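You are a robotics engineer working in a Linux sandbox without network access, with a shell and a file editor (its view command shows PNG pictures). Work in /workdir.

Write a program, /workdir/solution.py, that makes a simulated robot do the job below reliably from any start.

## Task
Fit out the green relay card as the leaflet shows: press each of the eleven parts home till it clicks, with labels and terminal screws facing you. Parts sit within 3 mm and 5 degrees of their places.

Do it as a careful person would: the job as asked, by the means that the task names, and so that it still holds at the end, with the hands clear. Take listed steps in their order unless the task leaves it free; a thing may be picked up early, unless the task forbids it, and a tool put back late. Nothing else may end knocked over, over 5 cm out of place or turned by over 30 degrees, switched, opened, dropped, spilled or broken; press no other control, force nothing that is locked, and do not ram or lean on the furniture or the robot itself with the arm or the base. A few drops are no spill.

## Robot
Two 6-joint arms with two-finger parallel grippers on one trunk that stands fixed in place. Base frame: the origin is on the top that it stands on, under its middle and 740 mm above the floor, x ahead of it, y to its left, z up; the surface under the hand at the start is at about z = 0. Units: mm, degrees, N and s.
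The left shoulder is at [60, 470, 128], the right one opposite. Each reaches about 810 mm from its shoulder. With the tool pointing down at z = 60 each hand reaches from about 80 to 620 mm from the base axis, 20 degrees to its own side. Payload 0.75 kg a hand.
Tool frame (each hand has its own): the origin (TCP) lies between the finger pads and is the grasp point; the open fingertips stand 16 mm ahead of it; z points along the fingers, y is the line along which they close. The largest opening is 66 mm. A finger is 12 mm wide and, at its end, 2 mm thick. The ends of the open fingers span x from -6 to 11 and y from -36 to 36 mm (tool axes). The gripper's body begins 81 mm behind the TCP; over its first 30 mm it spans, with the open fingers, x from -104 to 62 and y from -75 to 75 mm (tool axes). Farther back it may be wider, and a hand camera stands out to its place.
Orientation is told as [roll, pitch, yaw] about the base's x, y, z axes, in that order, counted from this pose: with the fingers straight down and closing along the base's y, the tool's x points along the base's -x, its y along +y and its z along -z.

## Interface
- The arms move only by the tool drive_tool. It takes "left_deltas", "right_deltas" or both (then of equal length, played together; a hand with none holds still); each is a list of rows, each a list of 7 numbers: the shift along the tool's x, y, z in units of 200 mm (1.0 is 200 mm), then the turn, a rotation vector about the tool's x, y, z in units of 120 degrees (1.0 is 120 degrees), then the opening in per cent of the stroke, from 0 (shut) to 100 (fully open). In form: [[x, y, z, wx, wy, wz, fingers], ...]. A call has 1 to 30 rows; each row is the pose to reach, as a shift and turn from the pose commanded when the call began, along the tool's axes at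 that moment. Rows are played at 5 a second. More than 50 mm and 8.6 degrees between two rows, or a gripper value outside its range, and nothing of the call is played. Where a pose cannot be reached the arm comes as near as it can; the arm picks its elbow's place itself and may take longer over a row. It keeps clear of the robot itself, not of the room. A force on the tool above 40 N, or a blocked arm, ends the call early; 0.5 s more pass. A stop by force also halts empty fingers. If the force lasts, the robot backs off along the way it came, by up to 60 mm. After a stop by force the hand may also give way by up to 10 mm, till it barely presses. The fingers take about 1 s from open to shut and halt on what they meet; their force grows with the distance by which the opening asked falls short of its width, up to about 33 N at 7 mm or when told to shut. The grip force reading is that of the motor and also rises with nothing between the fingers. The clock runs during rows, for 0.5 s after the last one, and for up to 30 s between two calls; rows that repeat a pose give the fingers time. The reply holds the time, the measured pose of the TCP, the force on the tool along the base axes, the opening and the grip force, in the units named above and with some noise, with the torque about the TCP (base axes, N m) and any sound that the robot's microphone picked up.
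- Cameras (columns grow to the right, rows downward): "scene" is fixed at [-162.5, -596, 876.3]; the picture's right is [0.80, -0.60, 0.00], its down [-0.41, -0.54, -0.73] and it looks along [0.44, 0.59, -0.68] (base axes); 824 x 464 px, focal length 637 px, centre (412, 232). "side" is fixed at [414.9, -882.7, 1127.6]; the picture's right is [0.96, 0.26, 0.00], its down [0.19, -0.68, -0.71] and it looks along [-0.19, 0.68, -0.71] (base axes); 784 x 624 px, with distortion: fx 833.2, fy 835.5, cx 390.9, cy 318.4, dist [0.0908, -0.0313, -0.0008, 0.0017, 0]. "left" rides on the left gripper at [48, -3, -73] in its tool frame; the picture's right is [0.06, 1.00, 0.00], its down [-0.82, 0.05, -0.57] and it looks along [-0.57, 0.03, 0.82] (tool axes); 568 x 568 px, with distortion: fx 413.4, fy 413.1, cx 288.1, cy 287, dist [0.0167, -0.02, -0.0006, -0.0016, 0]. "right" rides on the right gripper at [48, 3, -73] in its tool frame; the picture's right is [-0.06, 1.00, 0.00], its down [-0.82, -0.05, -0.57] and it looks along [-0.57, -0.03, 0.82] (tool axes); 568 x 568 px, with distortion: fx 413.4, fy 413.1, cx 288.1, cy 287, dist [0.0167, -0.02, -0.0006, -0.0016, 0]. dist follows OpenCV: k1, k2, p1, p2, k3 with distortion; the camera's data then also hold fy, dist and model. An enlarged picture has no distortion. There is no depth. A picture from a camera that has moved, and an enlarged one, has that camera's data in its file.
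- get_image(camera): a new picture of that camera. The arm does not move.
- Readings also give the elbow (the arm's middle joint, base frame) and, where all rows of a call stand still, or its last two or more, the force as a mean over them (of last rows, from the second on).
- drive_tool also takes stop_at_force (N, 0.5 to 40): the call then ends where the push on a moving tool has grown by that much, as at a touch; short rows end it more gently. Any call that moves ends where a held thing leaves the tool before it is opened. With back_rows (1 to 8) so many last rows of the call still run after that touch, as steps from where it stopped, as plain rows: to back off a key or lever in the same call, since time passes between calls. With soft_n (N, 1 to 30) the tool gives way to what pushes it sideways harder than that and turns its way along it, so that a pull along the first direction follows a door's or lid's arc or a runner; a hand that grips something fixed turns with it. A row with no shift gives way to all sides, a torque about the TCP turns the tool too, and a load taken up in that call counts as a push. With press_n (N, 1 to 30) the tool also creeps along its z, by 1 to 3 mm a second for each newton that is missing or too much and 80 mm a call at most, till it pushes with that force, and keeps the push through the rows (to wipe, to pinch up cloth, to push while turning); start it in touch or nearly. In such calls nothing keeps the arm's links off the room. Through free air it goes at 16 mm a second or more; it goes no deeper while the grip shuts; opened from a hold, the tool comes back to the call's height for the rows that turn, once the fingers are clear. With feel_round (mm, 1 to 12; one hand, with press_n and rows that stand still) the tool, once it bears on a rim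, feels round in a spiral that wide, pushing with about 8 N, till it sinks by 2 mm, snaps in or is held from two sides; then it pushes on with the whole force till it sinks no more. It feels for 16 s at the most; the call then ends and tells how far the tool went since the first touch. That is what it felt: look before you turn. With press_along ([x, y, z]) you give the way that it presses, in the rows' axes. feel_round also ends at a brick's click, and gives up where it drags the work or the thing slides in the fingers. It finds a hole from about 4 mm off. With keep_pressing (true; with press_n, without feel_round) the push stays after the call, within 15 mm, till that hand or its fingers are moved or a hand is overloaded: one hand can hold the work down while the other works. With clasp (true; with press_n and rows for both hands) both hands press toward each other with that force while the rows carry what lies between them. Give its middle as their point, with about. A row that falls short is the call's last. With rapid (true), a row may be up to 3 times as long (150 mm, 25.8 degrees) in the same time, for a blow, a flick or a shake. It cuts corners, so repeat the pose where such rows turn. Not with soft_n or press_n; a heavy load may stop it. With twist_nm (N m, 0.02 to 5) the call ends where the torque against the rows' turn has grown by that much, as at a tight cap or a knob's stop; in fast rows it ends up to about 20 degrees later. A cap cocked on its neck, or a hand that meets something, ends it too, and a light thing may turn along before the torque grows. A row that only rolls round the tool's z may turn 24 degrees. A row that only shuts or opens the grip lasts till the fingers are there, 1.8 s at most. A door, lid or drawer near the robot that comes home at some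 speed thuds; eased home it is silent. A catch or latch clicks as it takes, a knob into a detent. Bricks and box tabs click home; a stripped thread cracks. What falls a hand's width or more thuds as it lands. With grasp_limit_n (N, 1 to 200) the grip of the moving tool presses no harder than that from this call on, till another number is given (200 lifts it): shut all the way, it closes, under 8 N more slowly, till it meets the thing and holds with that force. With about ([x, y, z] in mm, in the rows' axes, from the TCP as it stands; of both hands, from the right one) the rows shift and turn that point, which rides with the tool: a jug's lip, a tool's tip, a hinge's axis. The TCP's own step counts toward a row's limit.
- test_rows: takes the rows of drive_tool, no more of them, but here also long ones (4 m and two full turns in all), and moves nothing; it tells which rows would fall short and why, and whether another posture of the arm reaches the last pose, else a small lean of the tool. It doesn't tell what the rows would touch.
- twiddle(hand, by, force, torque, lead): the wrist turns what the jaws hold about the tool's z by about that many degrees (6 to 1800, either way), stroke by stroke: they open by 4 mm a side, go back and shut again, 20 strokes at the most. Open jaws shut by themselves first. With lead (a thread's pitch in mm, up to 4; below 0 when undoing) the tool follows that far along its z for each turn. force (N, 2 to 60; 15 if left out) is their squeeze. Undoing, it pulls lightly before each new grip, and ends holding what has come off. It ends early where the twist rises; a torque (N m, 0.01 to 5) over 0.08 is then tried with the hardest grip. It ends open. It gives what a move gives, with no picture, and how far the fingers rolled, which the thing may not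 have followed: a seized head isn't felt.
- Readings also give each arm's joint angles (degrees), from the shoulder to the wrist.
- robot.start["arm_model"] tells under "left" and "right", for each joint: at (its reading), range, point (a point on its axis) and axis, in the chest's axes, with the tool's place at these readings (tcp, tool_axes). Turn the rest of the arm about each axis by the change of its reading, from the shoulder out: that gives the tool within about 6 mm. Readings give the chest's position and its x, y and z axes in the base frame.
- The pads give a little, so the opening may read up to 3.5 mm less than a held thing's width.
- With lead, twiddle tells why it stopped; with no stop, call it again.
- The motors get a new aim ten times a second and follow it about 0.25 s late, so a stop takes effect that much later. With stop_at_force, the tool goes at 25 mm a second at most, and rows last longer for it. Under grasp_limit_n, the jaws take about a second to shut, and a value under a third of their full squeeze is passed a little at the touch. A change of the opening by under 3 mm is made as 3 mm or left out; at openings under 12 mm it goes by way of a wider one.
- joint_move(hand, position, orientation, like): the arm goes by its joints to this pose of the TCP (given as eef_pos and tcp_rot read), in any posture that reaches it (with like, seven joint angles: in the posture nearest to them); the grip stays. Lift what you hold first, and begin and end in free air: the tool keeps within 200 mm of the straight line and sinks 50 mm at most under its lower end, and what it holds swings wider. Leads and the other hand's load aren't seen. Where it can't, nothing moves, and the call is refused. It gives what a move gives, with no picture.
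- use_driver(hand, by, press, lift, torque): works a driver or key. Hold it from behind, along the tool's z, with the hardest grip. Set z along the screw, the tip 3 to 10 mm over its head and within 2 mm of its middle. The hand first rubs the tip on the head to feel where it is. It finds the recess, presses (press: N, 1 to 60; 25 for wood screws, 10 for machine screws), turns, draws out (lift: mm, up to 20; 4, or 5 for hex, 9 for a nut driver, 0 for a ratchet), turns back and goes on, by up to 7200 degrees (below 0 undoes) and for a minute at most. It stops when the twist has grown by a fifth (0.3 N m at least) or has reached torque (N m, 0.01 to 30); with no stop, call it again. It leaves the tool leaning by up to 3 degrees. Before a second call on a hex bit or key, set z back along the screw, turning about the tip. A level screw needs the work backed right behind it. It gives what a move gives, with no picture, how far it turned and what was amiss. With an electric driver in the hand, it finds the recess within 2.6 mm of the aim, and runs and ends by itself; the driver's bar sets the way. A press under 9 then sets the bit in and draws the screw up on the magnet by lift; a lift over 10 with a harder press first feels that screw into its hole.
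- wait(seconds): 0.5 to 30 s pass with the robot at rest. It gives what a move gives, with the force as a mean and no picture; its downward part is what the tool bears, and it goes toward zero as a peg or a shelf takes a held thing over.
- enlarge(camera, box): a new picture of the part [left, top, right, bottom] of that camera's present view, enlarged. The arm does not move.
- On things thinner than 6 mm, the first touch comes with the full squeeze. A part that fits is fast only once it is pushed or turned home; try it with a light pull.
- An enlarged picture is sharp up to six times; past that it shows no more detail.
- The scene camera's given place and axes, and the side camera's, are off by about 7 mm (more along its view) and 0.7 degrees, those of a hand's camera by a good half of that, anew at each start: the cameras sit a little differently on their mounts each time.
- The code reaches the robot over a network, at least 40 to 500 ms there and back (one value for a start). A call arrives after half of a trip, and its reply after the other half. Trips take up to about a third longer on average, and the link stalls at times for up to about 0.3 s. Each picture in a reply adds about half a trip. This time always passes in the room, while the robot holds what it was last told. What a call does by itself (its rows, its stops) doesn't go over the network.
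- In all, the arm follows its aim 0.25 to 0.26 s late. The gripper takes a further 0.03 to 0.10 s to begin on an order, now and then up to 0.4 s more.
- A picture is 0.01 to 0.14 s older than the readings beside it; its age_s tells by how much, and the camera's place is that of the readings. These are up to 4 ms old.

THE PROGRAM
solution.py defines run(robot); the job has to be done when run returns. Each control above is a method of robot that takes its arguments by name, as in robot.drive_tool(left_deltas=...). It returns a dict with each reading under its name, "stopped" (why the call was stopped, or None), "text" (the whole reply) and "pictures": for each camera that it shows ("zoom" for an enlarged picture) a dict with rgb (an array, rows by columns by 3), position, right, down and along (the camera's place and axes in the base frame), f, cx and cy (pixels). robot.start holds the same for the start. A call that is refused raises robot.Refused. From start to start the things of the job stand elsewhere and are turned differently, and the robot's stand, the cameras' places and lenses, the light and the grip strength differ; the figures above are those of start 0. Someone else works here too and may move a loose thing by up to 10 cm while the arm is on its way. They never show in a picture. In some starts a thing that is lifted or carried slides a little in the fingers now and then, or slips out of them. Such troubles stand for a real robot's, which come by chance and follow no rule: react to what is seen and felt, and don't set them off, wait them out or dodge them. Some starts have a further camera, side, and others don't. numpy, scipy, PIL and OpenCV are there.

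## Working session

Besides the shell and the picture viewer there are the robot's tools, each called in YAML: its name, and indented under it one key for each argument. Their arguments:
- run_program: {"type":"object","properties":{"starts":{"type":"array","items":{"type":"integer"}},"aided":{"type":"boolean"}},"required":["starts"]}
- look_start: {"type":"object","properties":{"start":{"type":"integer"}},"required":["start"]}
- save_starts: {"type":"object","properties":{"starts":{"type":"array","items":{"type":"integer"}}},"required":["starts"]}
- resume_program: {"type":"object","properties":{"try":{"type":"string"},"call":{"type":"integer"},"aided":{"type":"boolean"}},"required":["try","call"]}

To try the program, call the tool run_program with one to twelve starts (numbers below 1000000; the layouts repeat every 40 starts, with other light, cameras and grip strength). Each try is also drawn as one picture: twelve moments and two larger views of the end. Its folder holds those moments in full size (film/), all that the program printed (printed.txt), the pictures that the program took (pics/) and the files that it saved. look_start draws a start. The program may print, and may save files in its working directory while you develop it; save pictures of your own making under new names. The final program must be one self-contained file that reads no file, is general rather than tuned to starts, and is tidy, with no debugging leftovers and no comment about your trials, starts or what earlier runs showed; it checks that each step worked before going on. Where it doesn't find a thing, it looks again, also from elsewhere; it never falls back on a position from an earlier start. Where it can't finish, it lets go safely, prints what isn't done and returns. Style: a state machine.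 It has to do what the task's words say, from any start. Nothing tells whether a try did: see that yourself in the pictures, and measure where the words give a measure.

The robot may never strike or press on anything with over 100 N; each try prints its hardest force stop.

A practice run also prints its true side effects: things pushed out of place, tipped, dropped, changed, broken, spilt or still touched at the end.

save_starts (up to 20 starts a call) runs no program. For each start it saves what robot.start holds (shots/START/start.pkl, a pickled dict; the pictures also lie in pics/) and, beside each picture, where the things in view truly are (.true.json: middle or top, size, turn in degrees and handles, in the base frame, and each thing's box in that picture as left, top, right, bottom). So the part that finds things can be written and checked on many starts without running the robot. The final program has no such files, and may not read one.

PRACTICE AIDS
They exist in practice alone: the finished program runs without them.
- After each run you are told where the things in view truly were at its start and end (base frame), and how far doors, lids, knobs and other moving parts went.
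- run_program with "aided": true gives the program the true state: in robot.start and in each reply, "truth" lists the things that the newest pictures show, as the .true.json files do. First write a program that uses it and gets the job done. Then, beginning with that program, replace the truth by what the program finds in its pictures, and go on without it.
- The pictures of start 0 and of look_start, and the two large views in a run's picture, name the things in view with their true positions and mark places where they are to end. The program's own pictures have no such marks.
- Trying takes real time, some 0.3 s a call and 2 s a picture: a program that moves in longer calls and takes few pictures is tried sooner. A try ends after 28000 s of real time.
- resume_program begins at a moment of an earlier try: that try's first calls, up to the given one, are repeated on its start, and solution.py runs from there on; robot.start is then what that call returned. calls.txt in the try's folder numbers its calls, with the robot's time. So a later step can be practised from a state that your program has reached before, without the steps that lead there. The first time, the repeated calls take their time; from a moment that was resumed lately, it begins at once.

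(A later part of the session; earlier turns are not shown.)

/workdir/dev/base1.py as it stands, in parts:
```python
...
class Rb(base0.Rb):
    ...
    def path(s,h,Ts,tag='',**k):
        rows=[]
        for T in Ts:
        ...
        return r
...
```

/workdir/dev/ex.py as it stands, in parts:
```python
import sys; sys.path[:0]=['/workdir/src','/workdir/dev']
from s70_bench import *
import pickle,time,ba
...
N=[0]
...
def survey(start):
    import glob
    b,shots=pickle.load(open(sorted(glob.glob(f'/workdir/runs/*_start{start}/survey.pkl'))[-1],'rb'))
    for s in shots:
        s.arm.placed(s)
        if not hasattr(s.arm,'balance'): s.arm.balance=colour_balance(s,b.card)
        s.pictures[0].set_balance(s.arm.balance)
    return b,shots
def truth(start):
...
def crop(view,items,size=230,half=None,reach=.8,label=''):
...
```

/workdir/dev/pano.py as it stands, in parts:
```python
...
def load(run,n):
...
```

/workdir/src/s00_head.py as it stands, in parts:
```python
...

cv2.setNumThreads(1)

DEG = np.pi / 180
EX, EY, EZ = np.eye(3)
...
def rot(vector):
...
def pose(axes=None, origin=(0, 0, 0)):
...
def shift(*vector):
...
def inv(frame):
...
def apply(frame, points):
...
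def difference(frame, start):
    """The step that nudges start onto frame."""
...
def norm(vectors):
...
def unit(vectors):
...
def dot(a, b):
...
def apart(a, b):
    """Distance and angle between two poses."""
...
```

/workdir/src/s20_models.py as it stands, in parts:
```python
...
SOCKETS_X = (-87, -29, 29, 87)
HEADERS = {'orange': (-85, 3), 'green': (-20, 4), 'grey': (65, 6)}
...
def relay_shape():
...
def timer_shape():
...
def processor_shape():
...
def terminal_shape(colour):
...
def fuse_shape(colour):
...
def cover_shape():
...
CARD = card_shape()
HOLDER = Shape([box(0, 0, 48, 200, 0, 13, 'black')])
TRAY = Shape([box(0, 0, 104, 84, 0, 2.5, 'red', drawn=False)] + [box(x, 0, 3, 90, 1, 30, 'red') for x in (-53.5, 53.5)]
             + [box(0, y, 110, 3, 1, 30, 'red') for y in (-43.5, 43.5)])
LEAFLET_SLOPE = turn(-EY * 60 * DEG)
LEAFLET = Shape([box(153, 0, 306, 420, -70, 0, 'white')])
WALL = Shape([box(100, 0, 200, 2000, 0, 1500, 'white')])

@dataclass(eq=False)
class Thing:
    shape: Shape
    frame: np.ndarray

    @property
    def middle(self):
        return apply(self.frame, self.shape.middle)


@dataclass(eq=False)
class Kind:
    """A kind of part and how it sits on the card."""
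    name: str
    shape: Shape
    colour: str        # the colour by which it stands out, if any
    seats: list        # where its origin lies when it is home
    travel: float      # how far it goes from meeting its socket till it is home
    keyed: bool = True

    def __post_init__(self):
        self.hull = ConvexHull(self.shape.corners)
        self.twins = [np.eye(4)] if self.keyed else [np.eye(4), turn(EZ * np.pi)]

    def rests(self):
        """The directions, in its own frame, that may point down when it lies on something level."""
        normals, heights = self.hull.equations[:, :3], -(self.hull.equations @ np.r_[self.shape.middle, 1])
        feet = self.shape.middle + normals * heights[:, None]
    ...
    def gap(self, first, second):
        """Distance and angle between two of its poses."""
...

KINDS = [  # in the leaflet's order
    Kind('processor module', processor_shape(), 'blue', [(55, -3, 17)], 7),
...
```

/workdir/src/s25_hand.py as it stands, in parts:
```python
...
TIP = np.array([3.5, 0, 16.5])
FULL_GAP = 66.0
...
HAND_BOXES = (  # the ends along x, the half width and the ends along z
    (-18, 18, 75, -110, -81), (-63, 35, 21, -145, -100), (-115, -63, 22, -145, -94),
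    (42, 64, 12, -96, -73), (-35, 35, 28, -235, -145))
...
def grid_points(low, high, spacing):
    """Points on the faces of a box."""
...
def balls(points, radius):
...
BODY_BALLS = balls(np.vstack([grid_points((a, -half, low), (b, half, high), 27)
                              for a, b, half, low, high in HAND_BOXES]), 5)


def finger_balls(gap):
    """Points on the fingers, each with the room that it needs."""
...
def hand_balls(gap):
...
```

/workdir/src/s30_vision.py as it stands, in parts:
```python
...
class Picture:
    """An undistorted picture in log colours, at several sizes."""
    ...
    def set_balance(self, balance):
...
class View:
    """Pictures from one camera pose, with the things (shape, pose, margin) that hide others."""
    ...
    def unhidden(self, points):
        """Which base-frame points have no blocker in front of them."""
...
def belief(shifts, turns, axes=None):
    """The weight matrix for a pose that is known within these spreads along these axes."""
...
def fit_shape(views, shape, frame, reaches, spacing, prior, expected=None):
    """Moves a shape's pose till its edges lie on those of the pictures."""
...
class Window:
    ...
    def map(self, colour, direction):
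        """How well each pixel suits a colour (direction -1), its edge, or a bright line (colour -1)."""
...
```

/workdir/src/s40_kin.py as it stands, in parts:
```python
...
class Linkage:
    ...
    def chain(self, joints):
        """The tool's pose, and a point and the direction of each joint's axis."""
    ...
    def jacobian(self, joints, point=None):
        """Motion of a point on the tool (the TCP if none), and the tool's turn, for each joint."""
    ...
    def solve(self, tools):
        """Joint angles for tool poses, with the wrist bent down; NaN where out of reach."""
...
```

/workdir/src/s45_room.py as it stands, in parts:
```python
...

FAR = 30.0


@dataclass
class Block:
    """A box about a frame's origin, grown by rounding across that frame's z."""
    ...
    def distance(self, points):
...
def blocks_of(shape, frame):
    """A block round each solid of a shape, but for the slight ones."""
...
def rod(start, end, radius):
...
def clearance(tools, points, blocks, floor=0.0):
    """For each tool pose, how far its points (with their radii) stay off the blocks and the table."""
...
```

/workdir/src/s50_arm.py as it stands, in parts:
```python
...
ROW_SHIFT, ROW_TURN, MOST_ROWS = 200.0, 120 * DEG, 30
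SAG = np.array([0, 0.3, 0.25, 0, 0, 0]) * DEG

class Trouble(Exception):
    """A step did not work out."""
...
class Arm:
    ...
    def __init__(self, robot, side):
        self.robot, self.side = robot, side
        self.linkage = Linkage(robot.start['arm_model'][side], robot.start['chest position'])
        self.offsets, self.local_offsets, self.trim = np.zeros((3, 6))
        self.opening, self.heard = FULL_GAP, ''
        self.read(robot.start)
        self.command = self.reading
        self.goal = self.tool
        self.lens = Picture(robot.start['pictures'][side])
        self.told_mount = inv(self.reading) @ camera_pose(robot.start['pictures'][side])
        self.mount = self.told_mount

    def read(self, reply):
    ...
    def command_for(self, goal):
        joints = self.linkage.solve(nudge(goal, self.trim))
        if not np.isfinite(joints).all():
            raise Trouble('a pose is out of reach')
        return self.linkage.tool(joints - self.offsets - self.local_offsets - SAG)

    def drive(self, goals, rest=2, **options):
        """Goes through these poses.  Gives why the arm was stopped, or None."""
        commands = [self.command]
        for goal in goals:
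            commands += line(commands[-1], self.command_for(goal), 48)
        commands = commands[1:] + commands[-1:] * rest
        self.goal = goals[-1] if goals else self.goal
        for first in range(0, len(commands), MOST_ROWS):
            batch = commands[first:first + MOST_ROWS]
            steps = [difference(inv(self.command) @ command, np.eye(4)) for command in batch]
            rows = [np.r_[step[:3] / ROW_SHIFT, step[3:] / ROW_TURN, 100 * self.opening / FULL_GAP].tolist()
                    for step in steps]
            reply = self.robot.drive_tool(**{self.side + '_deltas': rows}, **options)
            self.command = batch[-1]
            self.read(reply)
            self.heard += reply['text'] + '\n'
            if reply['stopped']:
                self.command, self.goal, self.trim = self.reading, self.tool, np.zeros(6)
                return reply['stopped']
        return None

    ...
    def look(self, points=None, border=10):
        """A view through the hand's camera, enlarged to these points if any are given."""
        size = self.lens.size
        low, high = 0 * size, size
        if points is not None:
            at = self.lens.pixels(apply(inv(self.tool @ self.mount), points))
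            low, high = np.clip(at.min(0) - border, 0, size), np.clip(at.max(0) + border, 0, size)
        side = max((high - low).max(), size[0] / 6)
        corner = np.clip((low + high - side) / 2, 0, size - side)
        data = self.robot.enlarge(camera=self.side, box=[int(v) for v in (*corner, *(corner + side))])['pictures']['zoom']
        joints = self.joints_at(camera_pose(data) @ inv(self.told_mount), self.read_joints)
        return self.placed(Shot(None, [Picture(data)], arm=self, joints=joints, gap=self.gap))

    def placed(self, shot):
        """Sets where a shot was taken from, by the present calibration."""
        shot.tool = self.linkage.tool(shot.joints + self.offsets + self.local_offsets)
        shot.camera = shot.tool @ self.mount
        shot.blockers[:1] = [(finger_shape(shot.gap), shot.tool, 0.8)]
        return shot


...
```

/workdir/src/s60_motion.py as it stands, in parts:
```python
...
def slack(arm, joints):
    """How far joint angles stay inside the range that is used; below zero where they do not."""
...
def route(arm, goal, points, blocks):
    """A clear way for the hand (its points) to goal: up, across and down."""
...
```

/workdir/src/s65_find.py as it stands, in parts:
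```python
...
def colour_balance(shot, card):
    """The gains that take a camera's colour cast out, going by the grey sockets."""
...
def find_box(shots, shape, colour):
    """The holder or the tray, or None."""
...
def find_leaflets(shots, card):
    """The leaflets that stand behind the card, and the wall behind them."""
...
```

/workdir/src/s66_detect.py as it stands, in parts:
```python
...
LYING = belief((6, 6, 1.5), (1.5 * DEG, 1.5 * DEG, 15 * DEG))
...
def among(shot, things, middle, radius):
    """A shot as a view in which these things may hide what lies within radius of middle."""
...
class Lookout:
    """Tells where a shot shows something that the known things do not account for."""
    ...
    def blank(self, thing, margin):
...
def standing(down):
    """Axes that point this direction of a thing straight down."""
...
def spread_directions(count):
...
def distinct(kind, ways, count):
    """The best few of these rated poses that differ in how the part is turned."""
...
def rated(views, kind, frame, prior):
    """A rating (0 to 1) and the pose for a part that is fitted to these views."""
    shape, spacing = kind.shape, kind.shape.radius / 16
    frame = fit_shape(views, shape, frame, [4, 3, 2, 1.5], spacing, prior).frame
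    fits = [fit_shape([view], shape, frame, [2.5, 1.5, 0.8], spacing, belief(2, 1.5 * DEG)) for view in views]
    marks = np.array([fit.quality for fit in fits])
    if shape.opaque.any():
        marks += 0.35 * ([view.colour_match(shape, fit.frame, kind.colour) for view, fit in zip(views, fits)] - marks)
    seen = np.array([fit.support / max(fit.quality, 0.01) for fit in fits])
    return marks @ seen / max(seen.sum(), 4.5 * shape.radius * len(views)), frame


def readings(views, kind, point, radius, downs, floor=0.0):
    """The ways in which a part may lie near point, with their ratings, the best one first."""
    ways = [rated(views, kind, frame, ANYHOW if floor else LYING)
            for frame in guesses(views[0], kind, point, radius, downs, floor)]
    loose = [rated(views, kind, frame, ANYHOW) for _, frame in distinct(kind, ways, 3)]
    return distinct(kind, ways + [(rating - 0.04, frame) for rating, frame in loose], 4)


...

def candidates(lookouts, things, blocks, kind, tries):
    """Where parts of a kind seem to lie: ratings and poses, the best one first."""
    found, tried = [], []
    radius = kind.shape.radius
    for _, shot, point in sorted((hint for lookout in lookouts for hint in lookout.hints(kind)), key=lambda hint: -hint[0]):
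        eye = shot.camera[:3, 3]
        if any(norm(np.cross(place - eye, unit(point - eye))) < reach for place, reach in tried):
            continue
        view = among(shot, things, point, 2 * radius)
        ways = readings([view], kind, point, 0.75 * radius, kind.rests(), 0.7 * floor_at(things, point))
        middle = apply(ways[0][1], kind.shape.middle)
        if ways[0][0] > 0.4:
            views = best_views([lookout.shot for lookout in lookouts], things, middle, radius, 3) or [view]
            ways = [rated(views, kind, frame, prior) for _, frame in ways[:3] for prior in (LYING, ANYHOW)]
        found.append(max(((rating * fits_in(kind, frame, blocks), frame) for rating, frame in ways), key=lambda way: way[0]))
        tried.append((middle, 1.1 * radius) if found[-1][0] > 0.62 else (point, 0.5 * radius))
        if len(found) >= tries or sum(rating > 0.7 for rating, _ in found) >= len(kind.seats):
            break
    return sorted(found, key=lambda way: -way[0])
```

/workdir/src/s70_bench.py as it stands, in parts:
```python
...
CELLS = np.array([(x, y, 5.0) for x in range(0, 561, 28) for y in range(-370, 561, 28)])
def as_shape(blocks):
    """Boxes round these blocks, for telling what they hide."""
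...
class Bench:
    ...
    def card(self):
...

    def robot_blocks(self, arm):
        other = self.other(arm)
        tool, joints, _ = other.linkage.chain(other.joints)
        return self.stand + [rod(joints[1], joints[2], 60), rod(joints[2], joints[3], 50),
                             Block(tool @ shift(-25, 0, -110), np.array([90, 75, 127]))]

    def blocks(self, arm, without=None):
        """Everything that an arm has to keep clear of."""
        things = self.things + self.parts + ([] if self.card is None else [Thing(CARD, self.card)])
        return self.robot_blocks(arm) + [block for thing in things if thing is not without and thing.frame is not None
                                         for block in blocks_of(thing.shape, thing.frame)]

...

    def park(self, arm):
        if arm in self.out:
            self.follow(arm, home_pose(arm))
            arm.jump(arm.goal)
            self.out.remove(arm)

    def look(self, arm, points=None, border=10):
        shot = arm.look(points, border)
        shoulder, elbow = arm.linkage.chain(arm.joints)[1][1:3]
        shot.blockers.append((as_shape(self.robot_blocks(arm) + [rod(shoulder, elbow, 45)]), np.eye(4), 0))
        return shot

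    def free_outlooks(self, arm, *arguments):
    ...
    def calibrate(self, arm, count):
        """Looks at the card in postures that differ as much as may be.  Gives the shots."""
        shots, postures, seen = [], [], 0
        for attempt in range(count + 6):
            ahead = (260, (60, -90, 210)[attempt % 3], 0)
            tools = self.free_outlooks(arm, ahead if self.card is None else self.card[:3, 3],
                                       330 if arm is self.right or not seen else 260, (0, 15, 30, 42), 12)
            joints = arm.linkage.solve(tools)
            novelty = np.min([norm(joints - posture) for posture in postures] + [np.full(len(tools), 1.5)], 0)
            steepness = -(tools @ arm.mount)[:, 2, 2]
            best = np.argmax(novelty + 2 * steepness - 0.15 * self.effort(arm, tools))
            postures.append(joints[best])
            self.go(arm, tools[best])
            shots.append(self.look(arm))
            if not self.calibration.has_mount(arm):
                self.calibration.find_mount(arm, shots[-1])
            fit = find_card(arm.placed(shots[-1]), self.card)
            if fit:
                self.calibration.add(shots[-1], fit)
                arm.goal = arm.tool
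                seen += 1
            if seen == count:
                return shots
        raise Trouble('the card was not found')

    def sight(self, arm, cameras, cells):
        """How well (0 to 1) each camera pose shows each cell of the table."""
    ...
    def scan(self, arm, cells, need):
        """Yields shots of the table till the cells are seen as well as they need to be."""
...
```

```bash
cd /workdir && python - <<'E'
p='src/s20_models.py'; s=open(p).read()
s=s.replace('''@dataclass(eq=False)
class Kind:''','''@dataclass(eq=False)
class Hold:
    """Two opposite faces of a box on a part, by which the fingers may take it."""
    axis: int
    middle: np.ndarray
    half: np.ndarray
    cost: float

    @property
    def width(self):
        return 2 * self.half[self.axis]


def holds(x, y, width, depth, low, high, **costs):
    return [Hold('xyz'.index(axis), np.array([x, y, (low + high) / 2]), np.array([width, depth, high - low]) / 2, cost)
            for axis, cost in costs.items()]


@dataclass(eq=False)
class Kind:''')
s=s.replace('''    keyed: bool = True
''','''    crown: tuple       # the point of its top that lies over its pins
    holds: list
    keyed: bool = True
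''')
s=s[:s.index("KINDS = [")]+'''def fuse_kind(colour, x):
    return Kind(colour + ' fuse', fuse_shape(colour), colour, [(x, -3, 21.3)], 6.7, (0, 0, 19.3),
                holds(0, 0, 4.6, 18.6, 6.7, 19.3, x=0, y=0) + holds(0, 0, 4.6, 14, 0, 19.3, z=3), keyed=False)


def terminal_kind(colour):
    x, poles = HEADERS[colour]
    return Kind(colour + ' terminal block', terminal_shape(colour), None if colour == 'grey' else colour,
                [(x, -65.1, 18.7)], 8.3, (0, 3.6, 24.1),
                holds(0, 0, 5 * poles, 14.6, 8.35, 24.1, x=0, y=0.2) + holds(0, 3.6, 5 * poles, 7, 0, 24.1, z=1))


KINDS = [  # in the leaflet's order
    Kind('processor module', processor_shape(), 'blue', [(55, -3, 17)], 7, (-2, 0, 22),
         holds(-10, 0, 24, 24.1, 9.6, 22, x=0.3, y=0) + holds(0, 0, 52, 32, 2, 16, y=3)),
    fuse_kind('red', -75),
    fuse_kind('beige', -49),
    Kind('fuse cover', cover_shape(), None, [(-62, -3, 16)], 12, (0, 0, 30.6),
         holds(0, 0, 52.6, 32.6, 5, 30.6, x=1, y=0), keyed=False),
    Kind('relay', relay_shape(), None, [(SOCKETS_X[k], 55, 20) for k in (0, 1, 3)], 6, (0, 0, 42),
         holds(0, 0, 35.5, 27.5, 12, 42, x=0.2, y=0)),
    Kind('timer module', timer_shape(), 'yellow', [(SOCKETS_X[2], 55, 20)], 6, (-7, 0, 46),
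         holds(0, 0, 35.5, 27.5, 12, 46, x=0.2, y=0)),
    terminal_kind('grey'),
    terminal_kind('green'),
    terminal_kind('orange'),
]


@dataclass(eq=False)
class Part(Thing):
    """One of the eleven.  Its frame is None while it is not known where it is."""
    kind: Kind = None
    home: bool = False
'''
open(p,'w').write(s)

p='src/s50_arm.py'; s=open(p).read()
s=s.replace('''SAG = np''','''STIFFNESS = np.array([43, 265, 227, 78, 37, 10.4]) * 1000  # of the joints, in N mm a radian
SAG = np''')
s=s.replace("        self.opening, self.heard = FULL_GAP, ''\n","        self.opening, self.heard, self.balance = FULL_GAP, '', np.ones(3)\n        self.push, self.push_point = 0.0, TIP\n")
s=s.replace('''            raise Trouble('a pose is out of reach')
''','''            raise Trouble('a pose is out of reach')
        if self.push:
            joints -= self.push * self.linkage.jacobian(joints, apply(goal, self.push_point))[2] / STIFFNESS
''')
s=s.replace("self.command, self.goal, self.trim = self.reading, self.tool, np.zeros(6)","self.command, self.goal, self.trim, self.push = self.reading, self.tool, np.zeros(6), 0.0")
s=s.replace("[Picture(data)]","[Picture(data, self.balance)]")
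s=s.replace('''    def placed(self, shot):''','''    def anchor(self, shot, correction):
        """Takes it that the hand truly was where this correction puts it when it took the shot."""
        joints = self.linkage.solve(correction @ shot.tool)
        if np.isfinite(joints).all():
            self.local_offsets = (joints - shot.joints - self.offsets + np.pi) % (2 * np.pi) - np.pi
        self.placed(shot)

    def placed(self, shot):''')
open(p,'w').write(s)

p='src/s66_detect.py'; s=open(p).read()
s=s.replace("    return marks @ seen / max(seen.sum(), 4.5 * shape.radius * len(views)), frame","    unusual = 0.08 * (frame[2, 2] < -0.9)\n    return marks @ seen / max(seen.sum(), 4.5 * shape.radius * len(views)) - unusual, frame")
s=s.replace("def candidates(lookouts, things, blocks, kind, tries):","def candidates(lookouts, things, blocks, kind, wanted):")
s=s.replace('''        if len(found) >= tries or sum(rating > 0.7 for rating, _ in found) >= len(kind.seats):
''','''        if sum(rating > 0.76 - 0.02 * len(found) for rating, _ in found) >= wanted or len(found) > 14:
''')
open(p,'w').write(s)

p='src/s70_bench.py'; s=open(p).read()
a=s.index("    def blocks(self"); b=s.index("    def park(")
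s=s[:a]+'''    def known(self, without=None):
        """The things whose places are known."""
        things = self.things + self.parts + ([] if self.card is None else [Thing(CARD, self.card)])
        return [thing for thing in things if thing is not without and thing.frame is not None]

    def fixed_blocks(self, without=None):
        return self.stand + [block for thing in self.known(without) for block in blocks_of(thing.shape, thing.frame)]

    def blocks(self, arm, without=None):
        """Everything that an arm has to keep clear of."""
        return self.arm_blocks(self.other(arm)) + self.fixed_blocks(without)

    def go(self, arm, goal, load=None):
        """Takes a hand, with the thing that it holds, to a pose in free air; the other one makes way."""
        self.park(self.other(arm))
        self.out.add(arm)
        self.follow(arm, goal, load)

    def follow(self, arm, goal, load=None):
        points = hand_balls(max(arm.gap, arm.opening))
        if load:
            points = np.vstack([points, balls(apply(load.frame, grid_points(load.shape.low, load.shape.high, 14)), 0)])
        arm.trim, arm.local_offsets = np.zeros((2, 6))
        stopped = arm.drive(route(arm, goal, points, self.blocks(arm)))
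        if stopped:
            raise Trouble('the hand was stopped on its way: ' + stopped)

'''+s[b:]
s=s.replace('''    def robot_blocks(self, arm):
        other = self.other(arm)
        tool, joints, _ = other.linkage.chain(other.joints)
        return self.stand + [rod(joints[1], joints[2], 60), rod(joints[2], joints[3], 50),
                             Block(tool @ shift(-25, 0, -110), np.array([90, 75, 127]))]
''','''    def arm_blocks(self, arm):
        tool, joints, _ = arm.linkage.chain(arm.joints)
        return [rod(joints[1], joints[2], 60), rod(joints[2], joints[3], 50),
                Block(tool @ shift(-25, 0, -110), np.array([90, 75, 127]))]
''')
s=s.replace('''        shot.blockers.append((as_shape(self.robot_blocks(arm) + [rod(shoulder, elbow, 45)]), np.eye(4), 0))
        return shot
''','''        robot = self.stand + self.arm_blocks(self.other(arm)) + [rod(shoulder, elbow, 45)]
        shot.blockers.append((as_shape(robot), np.eye(4), 0))
        return shot

    def register(self, shot, load=None):
        """Corrects where the hand is by as much of the card as a shot shows.  Gives whether any did."""
        hiding = [(part.shape, part.frame, 2) for part in self.parts if part.frame is not None]
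        hiding += [(load.shape, shot.tool @ load.frame, 3)] if load else []
        view = View(shot.camera, shot.pictures, shot.blockers + hiding)
        fit = fit_shape([view], CARD, self.card, [6, 4, 2, 1, 0.7], 1.5, belief(3, 0.7 * DEG))
        DEV('register', q=fit.quality, support=fit.support, tool=difference(self.card @ inv(fit.frame) @ shot.tool, shot.tool))
        if fit.quality < 0.6 or fit.support < 60:
            return False
        shot.arm.anchor(shot, self.card @ inv(fit.frame))
        return True
''')
s=s.replace('''                self.calibration.add(shots[-1], fit)
''','''                arm.balance = colour_balance(shots[-1], fit.frame)
                for shot in shots:
                    shot.pictures[0].set_balance(arm.balance)
                self.calibration.add(shots[-1], fit)
''')
open(p,'w').write(s)
p='src/s00_head.py'; s=open(p).read()
s=s.replace("cv2.setNumThreads(1)\n","from devlog import DEV, SNAP\n\ncv2.setNumThreads(1)\n")
open(p,'w').write(s)
E
cat > src/devlog.py <<'E'
import numpy as np,time,cv2
T0=time.time(); N=[0]; ON=[True]; CALLS=[0]
def fmt(v):
    if isinstance(v,np.ndarray) or isinstance(v,(list,tuple)) and v and isinstance(v[0],(float,np.floating)):
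        v=np.array(v,float)
        if v.shape==(4,4): v=np.r_[v[:3,3],cv2.Rodrigues(v[:3,:3].copy())[0].ravel()]
        if v.shape==(6,): v=v*[1,1,1,57.3,57.3,57.3]; return '['+' '.join(f'{x:.1f}' for x in v[:3])+' | '+' '.join(f'{x:.1f}' for x in v[3:])+']'
        return '['+' '.join(f'{x:.2f}' if abs(x)<2 else f'{x:.1f}' for x in v.ravel())+']'
    return f'{v:.2f}' if isinstance(v,(float,np.floating)) else str(v)
def DEV(*a,**k):
    if ON[0]:
        with open('log.txt','a') as f: print(f'{time.time()-T0:4.0f} #{CALLS[0]}',*map(fmt,a),*(f'{n}={fmt(v)}' for n,v in k.items()),file=f)
def SNAP(tag,view,shape,frame):
    if not ON[0]: return
    import ex
    N[0]+=1; cv2.imwrite(f'x{N[0]:03d}_{tag.split()[0]}.jpg',ex.crop(view,[(shape,frame)],380,half=1.35*shape.radius+8,label=f'{N[0]} {tag}')); DEV('   snap',N[0],tag)
E
cat > src/s72_seek.py <<'E'
from s70_bench import *


# ---------------------------------------------------------------- looking for the parts

def survey(bench):
    """Calibrates both arms, looks the table over and notes what stands on it."""
    bench.things = [Thing(LEAFLET, shift(420, y, 0) @ LEAFLET_SLOPE) for y in (-560, -140, 280)]
    bench.things.append(Thing(WALL, shift(610, 0, 0)))
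    shots = []
    for arm, count in ((bench.left, 4), (bench.right, 3)):
        shots += bench.calibrate(arm, count)
        need = own_cells(bench, arm)
        for shot in shots:
            need *= 1 - bench.sight(shot.arm, shot.arm.placed(shot).camera[None], CELLS)[0] * shot.unhidden(CELLS)
        shots += bench.scan(arm, CELLS, need)
    boxes = find_box(shots, HOLDER, 'black'), find_box(shots, TRAY, 'red')
    bench.things = find_leaflets(shots, bench.card) + [thing for thing in boxes if thing]
    spot_parts(bench, shots, 0.45)


def own_cells(bench, arm):
    """1 for the cells of the table on an arm's side, else 0."""
    bare = np.min([block.distance(CELLS) for block in bench.stand], 0) > 0
    return 1.0 * (bare & ((CELLS[:, 1] > 0) == (arm is bench.left)))


def spot_parts(bench, shots, least):
    """Seeks the missing parts in these shots, the most striking kinds first."""
    lookouts = [Lookout(shot, bench.known()) for shot in shots]
    for kind in sorted(KINDS, key=lambda k: (not k.shape.opaque.any(), k.shape.radius < 25, not k.colour, not k.keyed)):
        missing = [part for part in bench.parts if part.kind is kind and part.frame is None]
        placed = [part for part in bench.parts if part.frame is not None]
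        if not missing:
            continue
        blocks = bench.fixed_blocks() + [Block(part.frame @ shift(part.shape.middle), part.shape.high - part.shape.middle)
                                         for part in placed]
        for rating, frame in candidates(lookouts, bench.known(), blocks, kind, len(missing)):
            middle = apply(frame, kind.shape.middle)
            if missing and rating > least and all(norm(middle - part.middle) > 25 for part in placed if part.kind is kind):
                placed.append(missing.pop())
                placed[-1].frame = frame
                DEV('spotted', kind.name, rating, frame)
                for lookout in lookouts:
                    lookout.blank(placed[-1], 3)


def search(bench, part, last_seen):
    """Looks for a part round where it was last, then all over the table."""
    shots = []
    for reach in (130, 2000):
        near = norm((CELLS - last_seen)[:, :2]) < reach
        for arm in sorted(bench.arms, key=lambda arm: norm(arm.linkage.shoulder - last_seen)):
            for shot in bench.scan(arm, CELLS, near * own_cells(bench, arm)):
                shots.append(shot)
                spot_parts(bench, [shot], 0.66)
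                if part.frame is not None:
                    return
        spot_parts(bench, shots, 0.55 if reach < 200 else 0.42)
        if part.frame is not None:
            return
    raise Trouble('it is nowhere to be seen')


def close_view(bench, part, earlier):
    """A view of a part from close by, and from another side than the earlier ones."""
    middle, radius = part.middle, part.shape.radius
    others = bench.known(part)
    probes = apply(part.frame, part.shape.middle + (part.shape.high - part.shape.middle) * spread_directions(14))
    choices = []
    for arm in bench.arms:
        tools = bench.free_outlooks(arm, middle, 190, (22, 40))
        eyes = (tools @ arm.mount)[:, :3, 3]
        worth = {tuple(eye): among(View(shift(eye), []), others, middle, radius).unhidden(probes).mean()
                 + sum(min(norm(eye - view.camera[:3, 3]), 170) / 200 for view in earlier) + norm((eye - middle)[:2]) / 400
                 for eye in np.unique(eyes.round(), axis=0)}
        bias = 0.15 * (arm in bench.out) - norm(arm.linkage.shoulder - middle) / 600
        choices += [(worth[tuple(eye)] + bias - 0.06 * effort, arm, tool)
                    for eye, tool, effort in zip(eyes.round(), tools, bench.effort(arm, tools))]
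    if not choices:
        raise Trouble('it lies out of reach')
    _, arm, tool = max(choices, key=lambda choice: choice[0])
    arm.opening = FULL_GAP
    bench.go(arm, tool)
    shot = bench.look(arm, middle + (radius + 35) * spread_directions(20))
    bench.register(shot)
    for thing in others:
        if isinstance(thing, Part) and not thing.home or thing.shape is HOLDER:
            refresh(bench, shot, thing)
    return among(shot, others, middle, radius + 30)


def refresh(bench, shot, thing):
    """Sets a thing's place by a shot, if it shows there."""
    view = among(shot, bench.known(thing), thing.middle, thing.shape.radius)
    fit = fit_shape([view], thing.shape, thing.frame, [4, 2.5, 1.5, 1], 1.5, belief((3, 3, 1), 0.7 * DEG))
    if fit.quality > 0.6 and fit.support > 60:
        thing.frame = fit.frame


def inspect(bench, part):
    """Looks at a part till it is clear how it lies.  Gives whether it is there at all."""
    kind, views = part.kind, []
    ways = [(0, part.frame)]
    for _ in range(3):
        views.insert(0, close_view(bench, part, views))
        lowest = apply(part.frame, kind.shape.corners)[:, 2].min()
        arguments = views, kind, part.middle, 14
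        ways = [rated(views, kind, frame, LYING) for _, frame in ways]
        ways = distinct(kind, ways + readings(*arguments, kind.rests(), lowest * (lowest > 5)), 4)
        if 0.42 < ways[0][0] < 0.7 and kind.shape.radius < 25:
            ways = distinct(kind, ways + readings(*arguments, spread_directions(70), max(lowest, 1)), 4)
        DEV('inspect', kind.name, [float(w[0]) for w in ways], ways[0][1], moved=kind.gap(ways[0][1], part.frame))
        SNAP(f'inspect {ways[0][0]:.2f}', views[0], kind.shape, ways[0][1])
        if ways[0][0] < 0.45:
            return False
        part.frame = ways[0][1]
        if ways[0][0] > 0.62 and all(rating < ways[0][0] - 0.1 / len(views) for rating, _ in ways[1:]):
            return True
    return ways[0][0] > 0.52
E
cat > src/s75_plan.py <<'E'
from s72_seek import *


# ---------------------------------------------------------------- choosing a grasp

MOST_TILT = 56 * DEG
FINGER_PLAY = (7, 4.5, 2.5)


@dataclass
class Move:
    """How an arm is to take a part, and where to."""
    cost: float
    arm: Arm
    hold: Hold
    grasp: np.ndarray   # the tool's pose in the part's frame
    opening: float
    target: np.ndarray
    seats: bool


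def bearings(kind):
    """For each way in which the fingers may lie on a part: the hold, and the tool's pose in the part's frame."""
    holds, grasps = [], []
    for hold, sign, angle in itertools.product(kind.holds, (1, -1), np.arange(0, 360, 5) * DEG):
        across = sign * np.eye(3)[hold.axis]
        ahead = rot(across * angle) @ np.eye(3)[hold.axis - 1]
        holds.append(hold)
        grasps.append(pose(np.c_[np.cross(across, ahead), across, ahead], hold.middle) @ shift(-TIP))
    return holds, np.array(grasps)


def way_out(tool):
    """The direction nearest to straight up in which the open fingers slide off a part."""
    return unit(EZ - tool[2, 1] * tool[:3, 1])


def strain(arm, tools, tilt_weight):
    """The cost of holding a hand in these poses; infinite where the arm cannot."""
    tilt = np.arccos(np.clip(-tools[..., 2, 2], -1, 1))
    costs = np.full(tilt.shape, np.inf)
    upright = tools[tilt < MOST_TILT]
    room = np.minimum(*(slack(arm, arm.linkage.solve(shift(0, 0, rise) @ upright)) for rise in (0, 35)))
    costs[tilt < MOST_TILT] = np.where(room > 0, np.exp(-np.abs(room) / (8 * DEG)), np.inf)
    return costs + tilt_weight * tilt ** 2


def crowding(room, least, scale):
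    return np.where(room > least, 3 * np.exp(-np.abs(room - least) / scale), np.inf)


def body_crowding(tools, costs, blocks):
    """The costs with that of the room for the gripper's body added."""
    costs, open_to = costs.copy(), np.isfinite(costs)
    costs[open_to] += crowding(clearance(tools[open_to], BODY_BALLS, blocks), 0, 4)
    return costs


def place_tips(kind, hold, grasp, stations, seats):
    """Shifts a grasp over the held faces to where it grips well and has room.

    The stations are the part's poses, each with the blocks round it.  Gives the cost, the grasp and the opening.
    """
    plane = np.delete(np.eye(3), hold.axis, 0)
    half = plane @ hold.half
    offsets = np.stack(np.meshgrid(*np.linspace(-np.maximum(0.8 * half, 4), np.maximum(0.8 * half, 4), 11).T), -1).reshape(-1, 2)
    edge = offsets[:, None] + np.outer(np.linspace(-5, 5, 15), plane @ grasp[:3, 0])
    touch = np.clip((half - np.abs(edge)).min(-1) / min(3.5, half.min()), 0, 1)
    contact = (edge * touch[..., None]).sum(1) / np.maximum(touch.sum(1), 1e-6)[:, None]
    costs = np.where(touch.mean(1) > 0.08, hold.cost - 0.8 * np.log(touch.mean(1) + 1e-6), np.inf)
    costs += 0.4 * dot(contact / half, contact / half)
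    if seats:
        costs += 0.04 * norm((hold.middle + contact @ plane - kind.crown) * (1, 1, 0) @ plane.T) ** 2
    grasps = np.array([shift(offset @ plane) @ grasp for offset in offsets])
    for frame, _ in stations:
        costs[clearance(frame @ grasps, finger_balls(hold.width)[::2], []) < -0.5] = np.inf
    grasps, costs = grasps[np.isfinite(costs)], costs[np.isfinite(costs)]
    if not len(costs):
        return np.inf, grasp, FULL_GAP
    openings = np.minimum(hold.width + 2 * np.array(FINGER_PLAY), FULL_GAP)
    for frame, blocks in stations[::-1]:
        blocks = [block for block in blocks + blocks_of(kind.shape, frame) if block.distance(frame[None, :3, 3])[0] < 90]
        rooms = np.array([clearance(frame @ grasps, finger_balls(opening), blocks, -9, 6) for opening in openings])
        costs = costs + crowding(rooms, 0.3, 1.5).min(0)
    best = costs.argmin()
    return costs[best], grasps[best], openings[rooms[:, best].argmax()]


class Planner:
    """Finds the next move for a part: into its seat, or to a spot from where that can be done."""

    def __init__(self, bench, part, seat, failures):
        self.bench, self.part, self.kind = bench, part, part.kind
        self.holds, self.grasps = bearings(part.kind)
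        self.blocks = bench.fixed_blocks(part)
        self.seats = [seat @ twin for twin in part.kind.twins]
        self.random = np.random.default_rng(len(failures))
        self.hold_costs = np.array([hold.cost for hold in self.holds])
        self.take = self.costs_at(part.frame, 0.6)
        for arm, tool in failures:
            alike = [apart(tool, part.frame @ grasp) < np.array([25, 25 * DEG]) for grasp in self.grasps]
            self.take[bench.arms.index(arm)] += 2.0 * np.all(alike, 1)
        self.fit = np.array([self.costs_at(frame, 3.0) for frame in self.seats])

    def costs_at(self, frame, tilt_weight):
        """For each arm and bearing: the cost of holding the part in this pose."""
        tools = frame @ self.grasps
        return np.array([body_crowding(tools, strain(arm, tools, tilt_weight), self.blocks) for arm in self.bench.arms])

    def best_move(self, source, targets, costs, seats, tries):
        """The best move by costs for each target, arm and bearing, once the fingers' room is counted in."""
        best = None
        costs = costs + self.hold_costs
        queue = costs.min((0, 1))
        for _ in range(tries):
            index = queue.argmin()
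            if queue[index] >= (best.cost if best else np.inf):
                break
            target, arm = np.unravel_index(costs[..., index].argmin(), costs.shape[:2])
            hold, stations = self.holds[index], [(source, self.blocks), (targets[target], self.blocks)]
            extra, grasp, opening = place_tips(self.kind, hold, self.grasps[index], stations, seats)
            cost = costs[target, arm, index] + extra - hold.cost
            if cost < (best.cost if best else np.inf):
                best = Move(cost, self.bench.arms[arm], hold, grasp, opening, targets[target], seats)
            queue += min(extra - hold.cost, 2) / 2 * (np.abs(self.grasps[:, :3, 1:3] - self.grasps[index, :3, 1:3]).max((1, 2)) < 0.2)
            queue[index] = np.inf
        return best

    def into_seat(self, source, take, tries):
        return self.best_move(source, self.seats, take + self.fit, True, tries)

    def spots(self, count):
        """Poses in which the part could be laid down on free table, and what speaks against each."""
        shape = self.kind.shape
        places = self.random.uniform((70, -280, 8), (450, 380, 8), (count, 3))
        room = np.min([block.distance(places) for block in self.blocks], 0) - shape.radius
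        places, room = places[room > 12], room[room > 12]
        rests = np.array(self.kind.rests())
        present = np.max([rests @ twin[:3, :3] @ -self.part.frame[2, :3] for twin in self.kind.twins], 0)
        chances = 1 + len(rests) * (present == present.max())
        chosen = self.random.choice(len(rests), len(places), p=chances / chances.sum())
        uprights = [shift(0, 0, max((shape.corners - shape.middle) @ down)) @ pose(standing(down)) @ shift(-shape.middle)
                    for down in rests]
        frames = np.array([pose(rot(EZ * self.random.uniform(0, 2 * np.pi)), place * (1, 1, 0)) @ uprights[rest]
                           for place, rest in zip(places, chosen)])
        return frames, 1.5 * np.exp(-room / 20) + 1.5 * (present < present.max())[chosen]

    def rough_costs(self, frames, costs):
        """For each pose of the part: the least cost of holding it there too, by the joints alone."""
        least = np.full(len(frames), np.inf)
        for arm, row in zip(self.bench.arms, costs + self.hold_costs):
            usable = np.flatnonzero(np.isfinite(row))
            for first in range(0, len(usable), 20):
                some = usable[first:first + 20]
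                tools = frames[:, None] @ self.grasps[some]
                low = (tools[..., 2, :3] @ BODY_CORNERS.T).min(-1) + tools[..., 2, 3] < 6
                least = np.minimum(least, np.where(low, np.inf, strain(arm, tools, 0.6) + row[some]).min(1))
        return least

    def by_way_of_table(self):
        """The first of two moves, with the cost of both."""
        take = self.take.copy()
        for index in np.flatnonzero(np.isfinite(take).any(0)):
            if index % 2:
                take[:, index] = np.inf
            else:
                take[:, index] += place_tips(self.kind, self.holds[index], self.grasps[index],
                                             [(self.part.frame, self.blocks)], False)[0] - self.hold_costs[index]
        frames, against = self.spots(5000)
        rough = against + self.rough_costs(frames, take) + np.minimum(self.rough_costs(frames, self.fit.min(0)), 30)
        take = np.where(np.isfinite(take), self.take, np.inf)
        moves = []
        for index in np.argsort(rough)[:min(np.isfinite(rough).sum(), 150)]:
            there = self.costs_at(frames[index], 0.6)
            onward = min((there + self.fit + self.hold_costs).min(), 30)
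            moves.append((against[index] + (take + there + self.hold_costs).min() + onward, onward, index, there))
        best = None
        for _, onward, index, there in sorted(moves, key=lambda entry: entry[0])[:4]:
            move = self.best_move(self.part.frame, [frames[index]], (take + there)[None], False, 6)
            if move:
                second = self.into_seat(frames[index], there, 3)
                move.cost += against[index] + (second.cost if second else 30)
                best = move if best is None or move.cost < best.cost else best
        return best

    def next_move(self):
        direct = self.into_seat(self.part.frame, self.take, 30)
        if direct and direct.cost < 5:
            return direct
        return min(filter(None, (direct, self.by_way_of_table())), key=lambda move: move.cost, default=None)
E
python - <<'E'
p='/workdir/src/s45_room.py'; s=open(p).read()
s=s.replace("FAR = 30.0\n\n\n","").replace("floor=0.0):","floor=0.0, far=30.0):").replace("FAR","far")
open(p,'w').write(s)
p='/workdir/src/s25_hand.py'; s=open(p).read()
s=s.replace('''for a, b, half, low, high in HAND_BOXES]), 5)
''','''for a, b, half, low, high in HAND_BOXES]), 5)
BODY_CORNERS = BODY_BALLS[ConvexHull(BODY_BALLS[:, :3]).vertices, :3]
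''')
open(p,'w').write(s)
p='/workdir/dev/ex.py'; s=open(p).read()
s=s.replace("from s70_bench import *","from s75_plan import *\nimport devlog")
s=s.replace("    b,shots=pickle.load(open(sorted(glob","    import s70_bench; s70_bench.Thing=Thing\n    b,shots=pickle.load(open(sorted(glob")
s+='''
def rebuilt(start):
    """Bench after the survey, with things and parts."""
    import os
    b,shots=survey(start); f=f'/workdir/dev/cache/b{start}.pkl'
    for a in b.arms: a.push,a.push_point=0.,TIP
    b.parts=[Part(k.shape,None,k) for k in KINDS for _ in k.seats]
    b.stand+=[rod((60,y,0),(60,y,22),110) for y in(470,-470)]
    S=[LEAFLET,WALL,HOLDER,TRAY]
    if not os.path.exists(f):
        b.things=find_leaflets(shots,b.card)+[t for t in(find_box(shots,HOLDER,'black'),find_box(shots,TRAY,'red')) if t]
        spot_parts(b,shots,.45)
        pickle.dump(([(S.index(t.shape),t.frame) for t in b.things],[p.frame for p in b.parts]),open(f,'wb'))
    T,P=pickle.load(open(f,'rb')); b.things=[Thing(S[i],F) for i,F in T]
    for p,F in zip(b.parts,P): p.frame=F
    return b
'''
open(p,'w').write(s)
E
mkdir -p dev/cache; cat > dev/t_plan.py <<'E'
from ex import *
devlog.ON[0]=False
for st in map(int,sys.argv[1:]):
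    b=rebuilt(st); seats=[s for k in KINDS for s in k.seats]; o=[]; T=truth(st); t00=time.time()
    for p,s in zip(b.parts,seats):
        S=b.card@shift(s); o.append(p.kind.name[:4].strip()+':')
        if p.frame is None or min(norm(p.middle-t['centre']) for t in T if p.kind.name in t['name'])>15: o[-1]+='LOST'
        else:
          p.frame=shift(0,0,-min(apply(p.frame,p.shape.corners)[:,2].min(),0))@p.frame
          for k in range(3):
            t0=time.time(); m=Planner(b,p,S,[]).next_move()
            if m is None: o[-1]+='NONE'; break
            tl=[np.arccos(-(F@m.grasp)[2,2])/DEG for F in(p.frame,m.target)]
            o[-1]+=f"{m.arm.side[0].upper()}{'xyz'[m.hold.axis]}{tl[0]:.0f}/{tl[1]:.0f}c{m.cost:.1f}"+('' if m.seats else f'({m.target[0,3]:.0f},{m.target[1,3]:.0f})')
            p.frame=m.target
            if m.seats: break
        p.frame=S
    print(st,round(time.time()-t00),' '.join(o),flush=True)
E
cd dev; export OMP_NUM_THREADS=1 OPENBLAS_NUM_THREADS=1; python t_plan.py 0 1 >/tmp/a 2>&1 & python t_plan.py 39 22 >/tmp/b 2>&1; wait; cat /tmp/a /tmp/b
```

```text
Traceback (most recent call last):
  File "/workdir/dev/t_plan.py", line 1, in <module>
    from ex import *
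  File "/workdir/dev/ex.py", line 2, in <module>
    from s75_plan import *
  File "/workdir/src/s75_plan.py", line 1, in <module>
    from s72_seek import *
  File "/workdir/src/s72_seek.py", line 1, in <module>
    from s70_bench import *
  File "/workdir/src/s70_bench.py", line 1, in <module>
    from s66_detect import *
  File "/workdir/src/s66_detect.py", line 1, in <module>
    from s65_find import *
  File "/workdir/src/s65_find.py", line 1, in <module>
    from s60_motion import *
  File "/workdir/src/s60_motion.py", line 1, in <module>
    from s45_room import *
  File "/workdir/src/s45_room.py", line 1, in <module>
    from s25_hand import *
  File "/workdir/src/s25_hand.py", line 1, in <module>
    from s20_models import *
  File "/workdir/src/s20_models.py", line 175, in <module>
    holds(-10, 0, 24, 24.1, 9.6, 22, x=0.3, y=0) + holds(0, 0, 52, 32, 2, 16, y=3)),
    ~~~~~^^^^^^^^^^^^^^^^^^^^^^^^^^^^^^^^^^^^^^^
TypeError: holds() got multiple values for argument 'x'
Traceback (most recent call last):
  File "/workdir/dev/t_plan.py", line 1, in <module>
    from ex import *
  File "/workdir/dev/ex.py", line 2, in <module>
    from s75_plan import *
  File "/workdir/src/s75_plan.py", line 1, in <module>
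    from s72_seek import *
  File "/workdir/src/s72_seek.py", line 1, in <module>
    from s70_bench import *
  File "/workdir/src/s70_bench.py", line 1, in <module>
    from s66_detect import *
  File "/workdir/src/s66_detect.py", line 1, in <module>
    from s65_find import *
  File "/workdir/src/s65_find.py", line 1, in <module>
    from s60_motion import *
  File "/workdir/src/s60_motion.py", line 1, in <module>
    from s45_room import *
  File "/workdir/src/s45_room.py", line 1, in <module>
    from s25_hand import *
  File "/workdir/src/s25_hand.py", line 1, in <module>
    from s20_models import *
  File "/workdir/src/s20_models.py", line 175, in <module>
    holds(-10, 0, 24, 24.1, 9.6, 22, x=0.3, y=0) + holds(0, 0, 52, 32, 2, 16, y=3)),
    ~~~~~^^^^^^^^^^^^^^^^^^^^^^^^^^^^^^^^^^^^^^^
TypeError: holds() got multiple values for argument 'x'
```

```bash
cd /workdir && sed -i 's/def holds(x, y, width, depth, low, high, \*\*costs)/def holds(x, y, width, depth, low, high, \/, **costs)/' src/s20_models.py; cd dev; export OMP_NUM_THREADS=1 OPENBLAS_NUM_THREADS=1; python t_plan.py 0 1 >/tmp/a 2>&1 & python t_plan.py 39 22 >/tmp/b 2>&1; wait; tail -n 8 /tmp/a /tmp/b
```

```text
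==> /tmp/a <==
0 6 proc:Lx3/0c0.5 red:Ly2/2c3.9(97,116)Ly48/40c3.4 beig:Ry48/40c4.5 fuse:Ly1/0c0.2 rela:Ly8/5c0.3 rela:Ly5/5c0.3 rela:Ly9/0c0.2 time:Ly1/0c0.3 grey:Ry1/0c0.4 gree:Lx20/24c2.7(393,361)Ly46/0c0.8 oran:Ly10/10c0.8
1 7 proc:Lx0/0c0.5 red:Ly15/22c7.3(353,350)Ly48/40c3.4 beig:Ry2/2c3.9(87,-140)Ry48/40c3.5 fuse:Ry19/20c0.8 rela:Ly5/5c0.2 rela:Ly0/0c0.3 rela:Ly5/5c0.7 time:Ly5/5c0.4 grey:Ry1/0c0.5 gree:Lz11/45c4.2(339,361)Ly46/0c0.8 oran:Ry25/25c4.1

==> /tmp/b <==
39 9 proc:Lx1/0c0.5 red:Ry2/2c3.6(72,-135)Ly48/40c3.3 beig:Ly38/50c4.4 fuse:Ly4/0c0.2 rela:Ly1/0c0.2 rela:Ly1/0c0.1 rela:Ly1/0c0.3 time:Ly1/0c0.3 grey:Lx49/40c4.0 gree:Lx20/24c2.8(441,370)Ly46/0c0.9 oran:Lz1/44c4.3(148,253)Ly46/0c0.9
22 10 proc:Lx5/5c0.5 red:Ly1/2c3.8(417,351)Ly48/40c3.4 beig:Ry4/2c4.0(114,-199)Ry48/40c3.5 fuse:Ry20/20c0.8 rela:Ly0/0c0.2 rela:Ly0/0c0.2 rela:Ly0/0c0.2 time:Ly0/0c0.3 grey:Rx10/34c3.1(86,-202)Ry46/0c0.8 gree:Rx29/14c3.0(90,-180)Lx31/15c1.0 oran:Ry19/20c1.2
```

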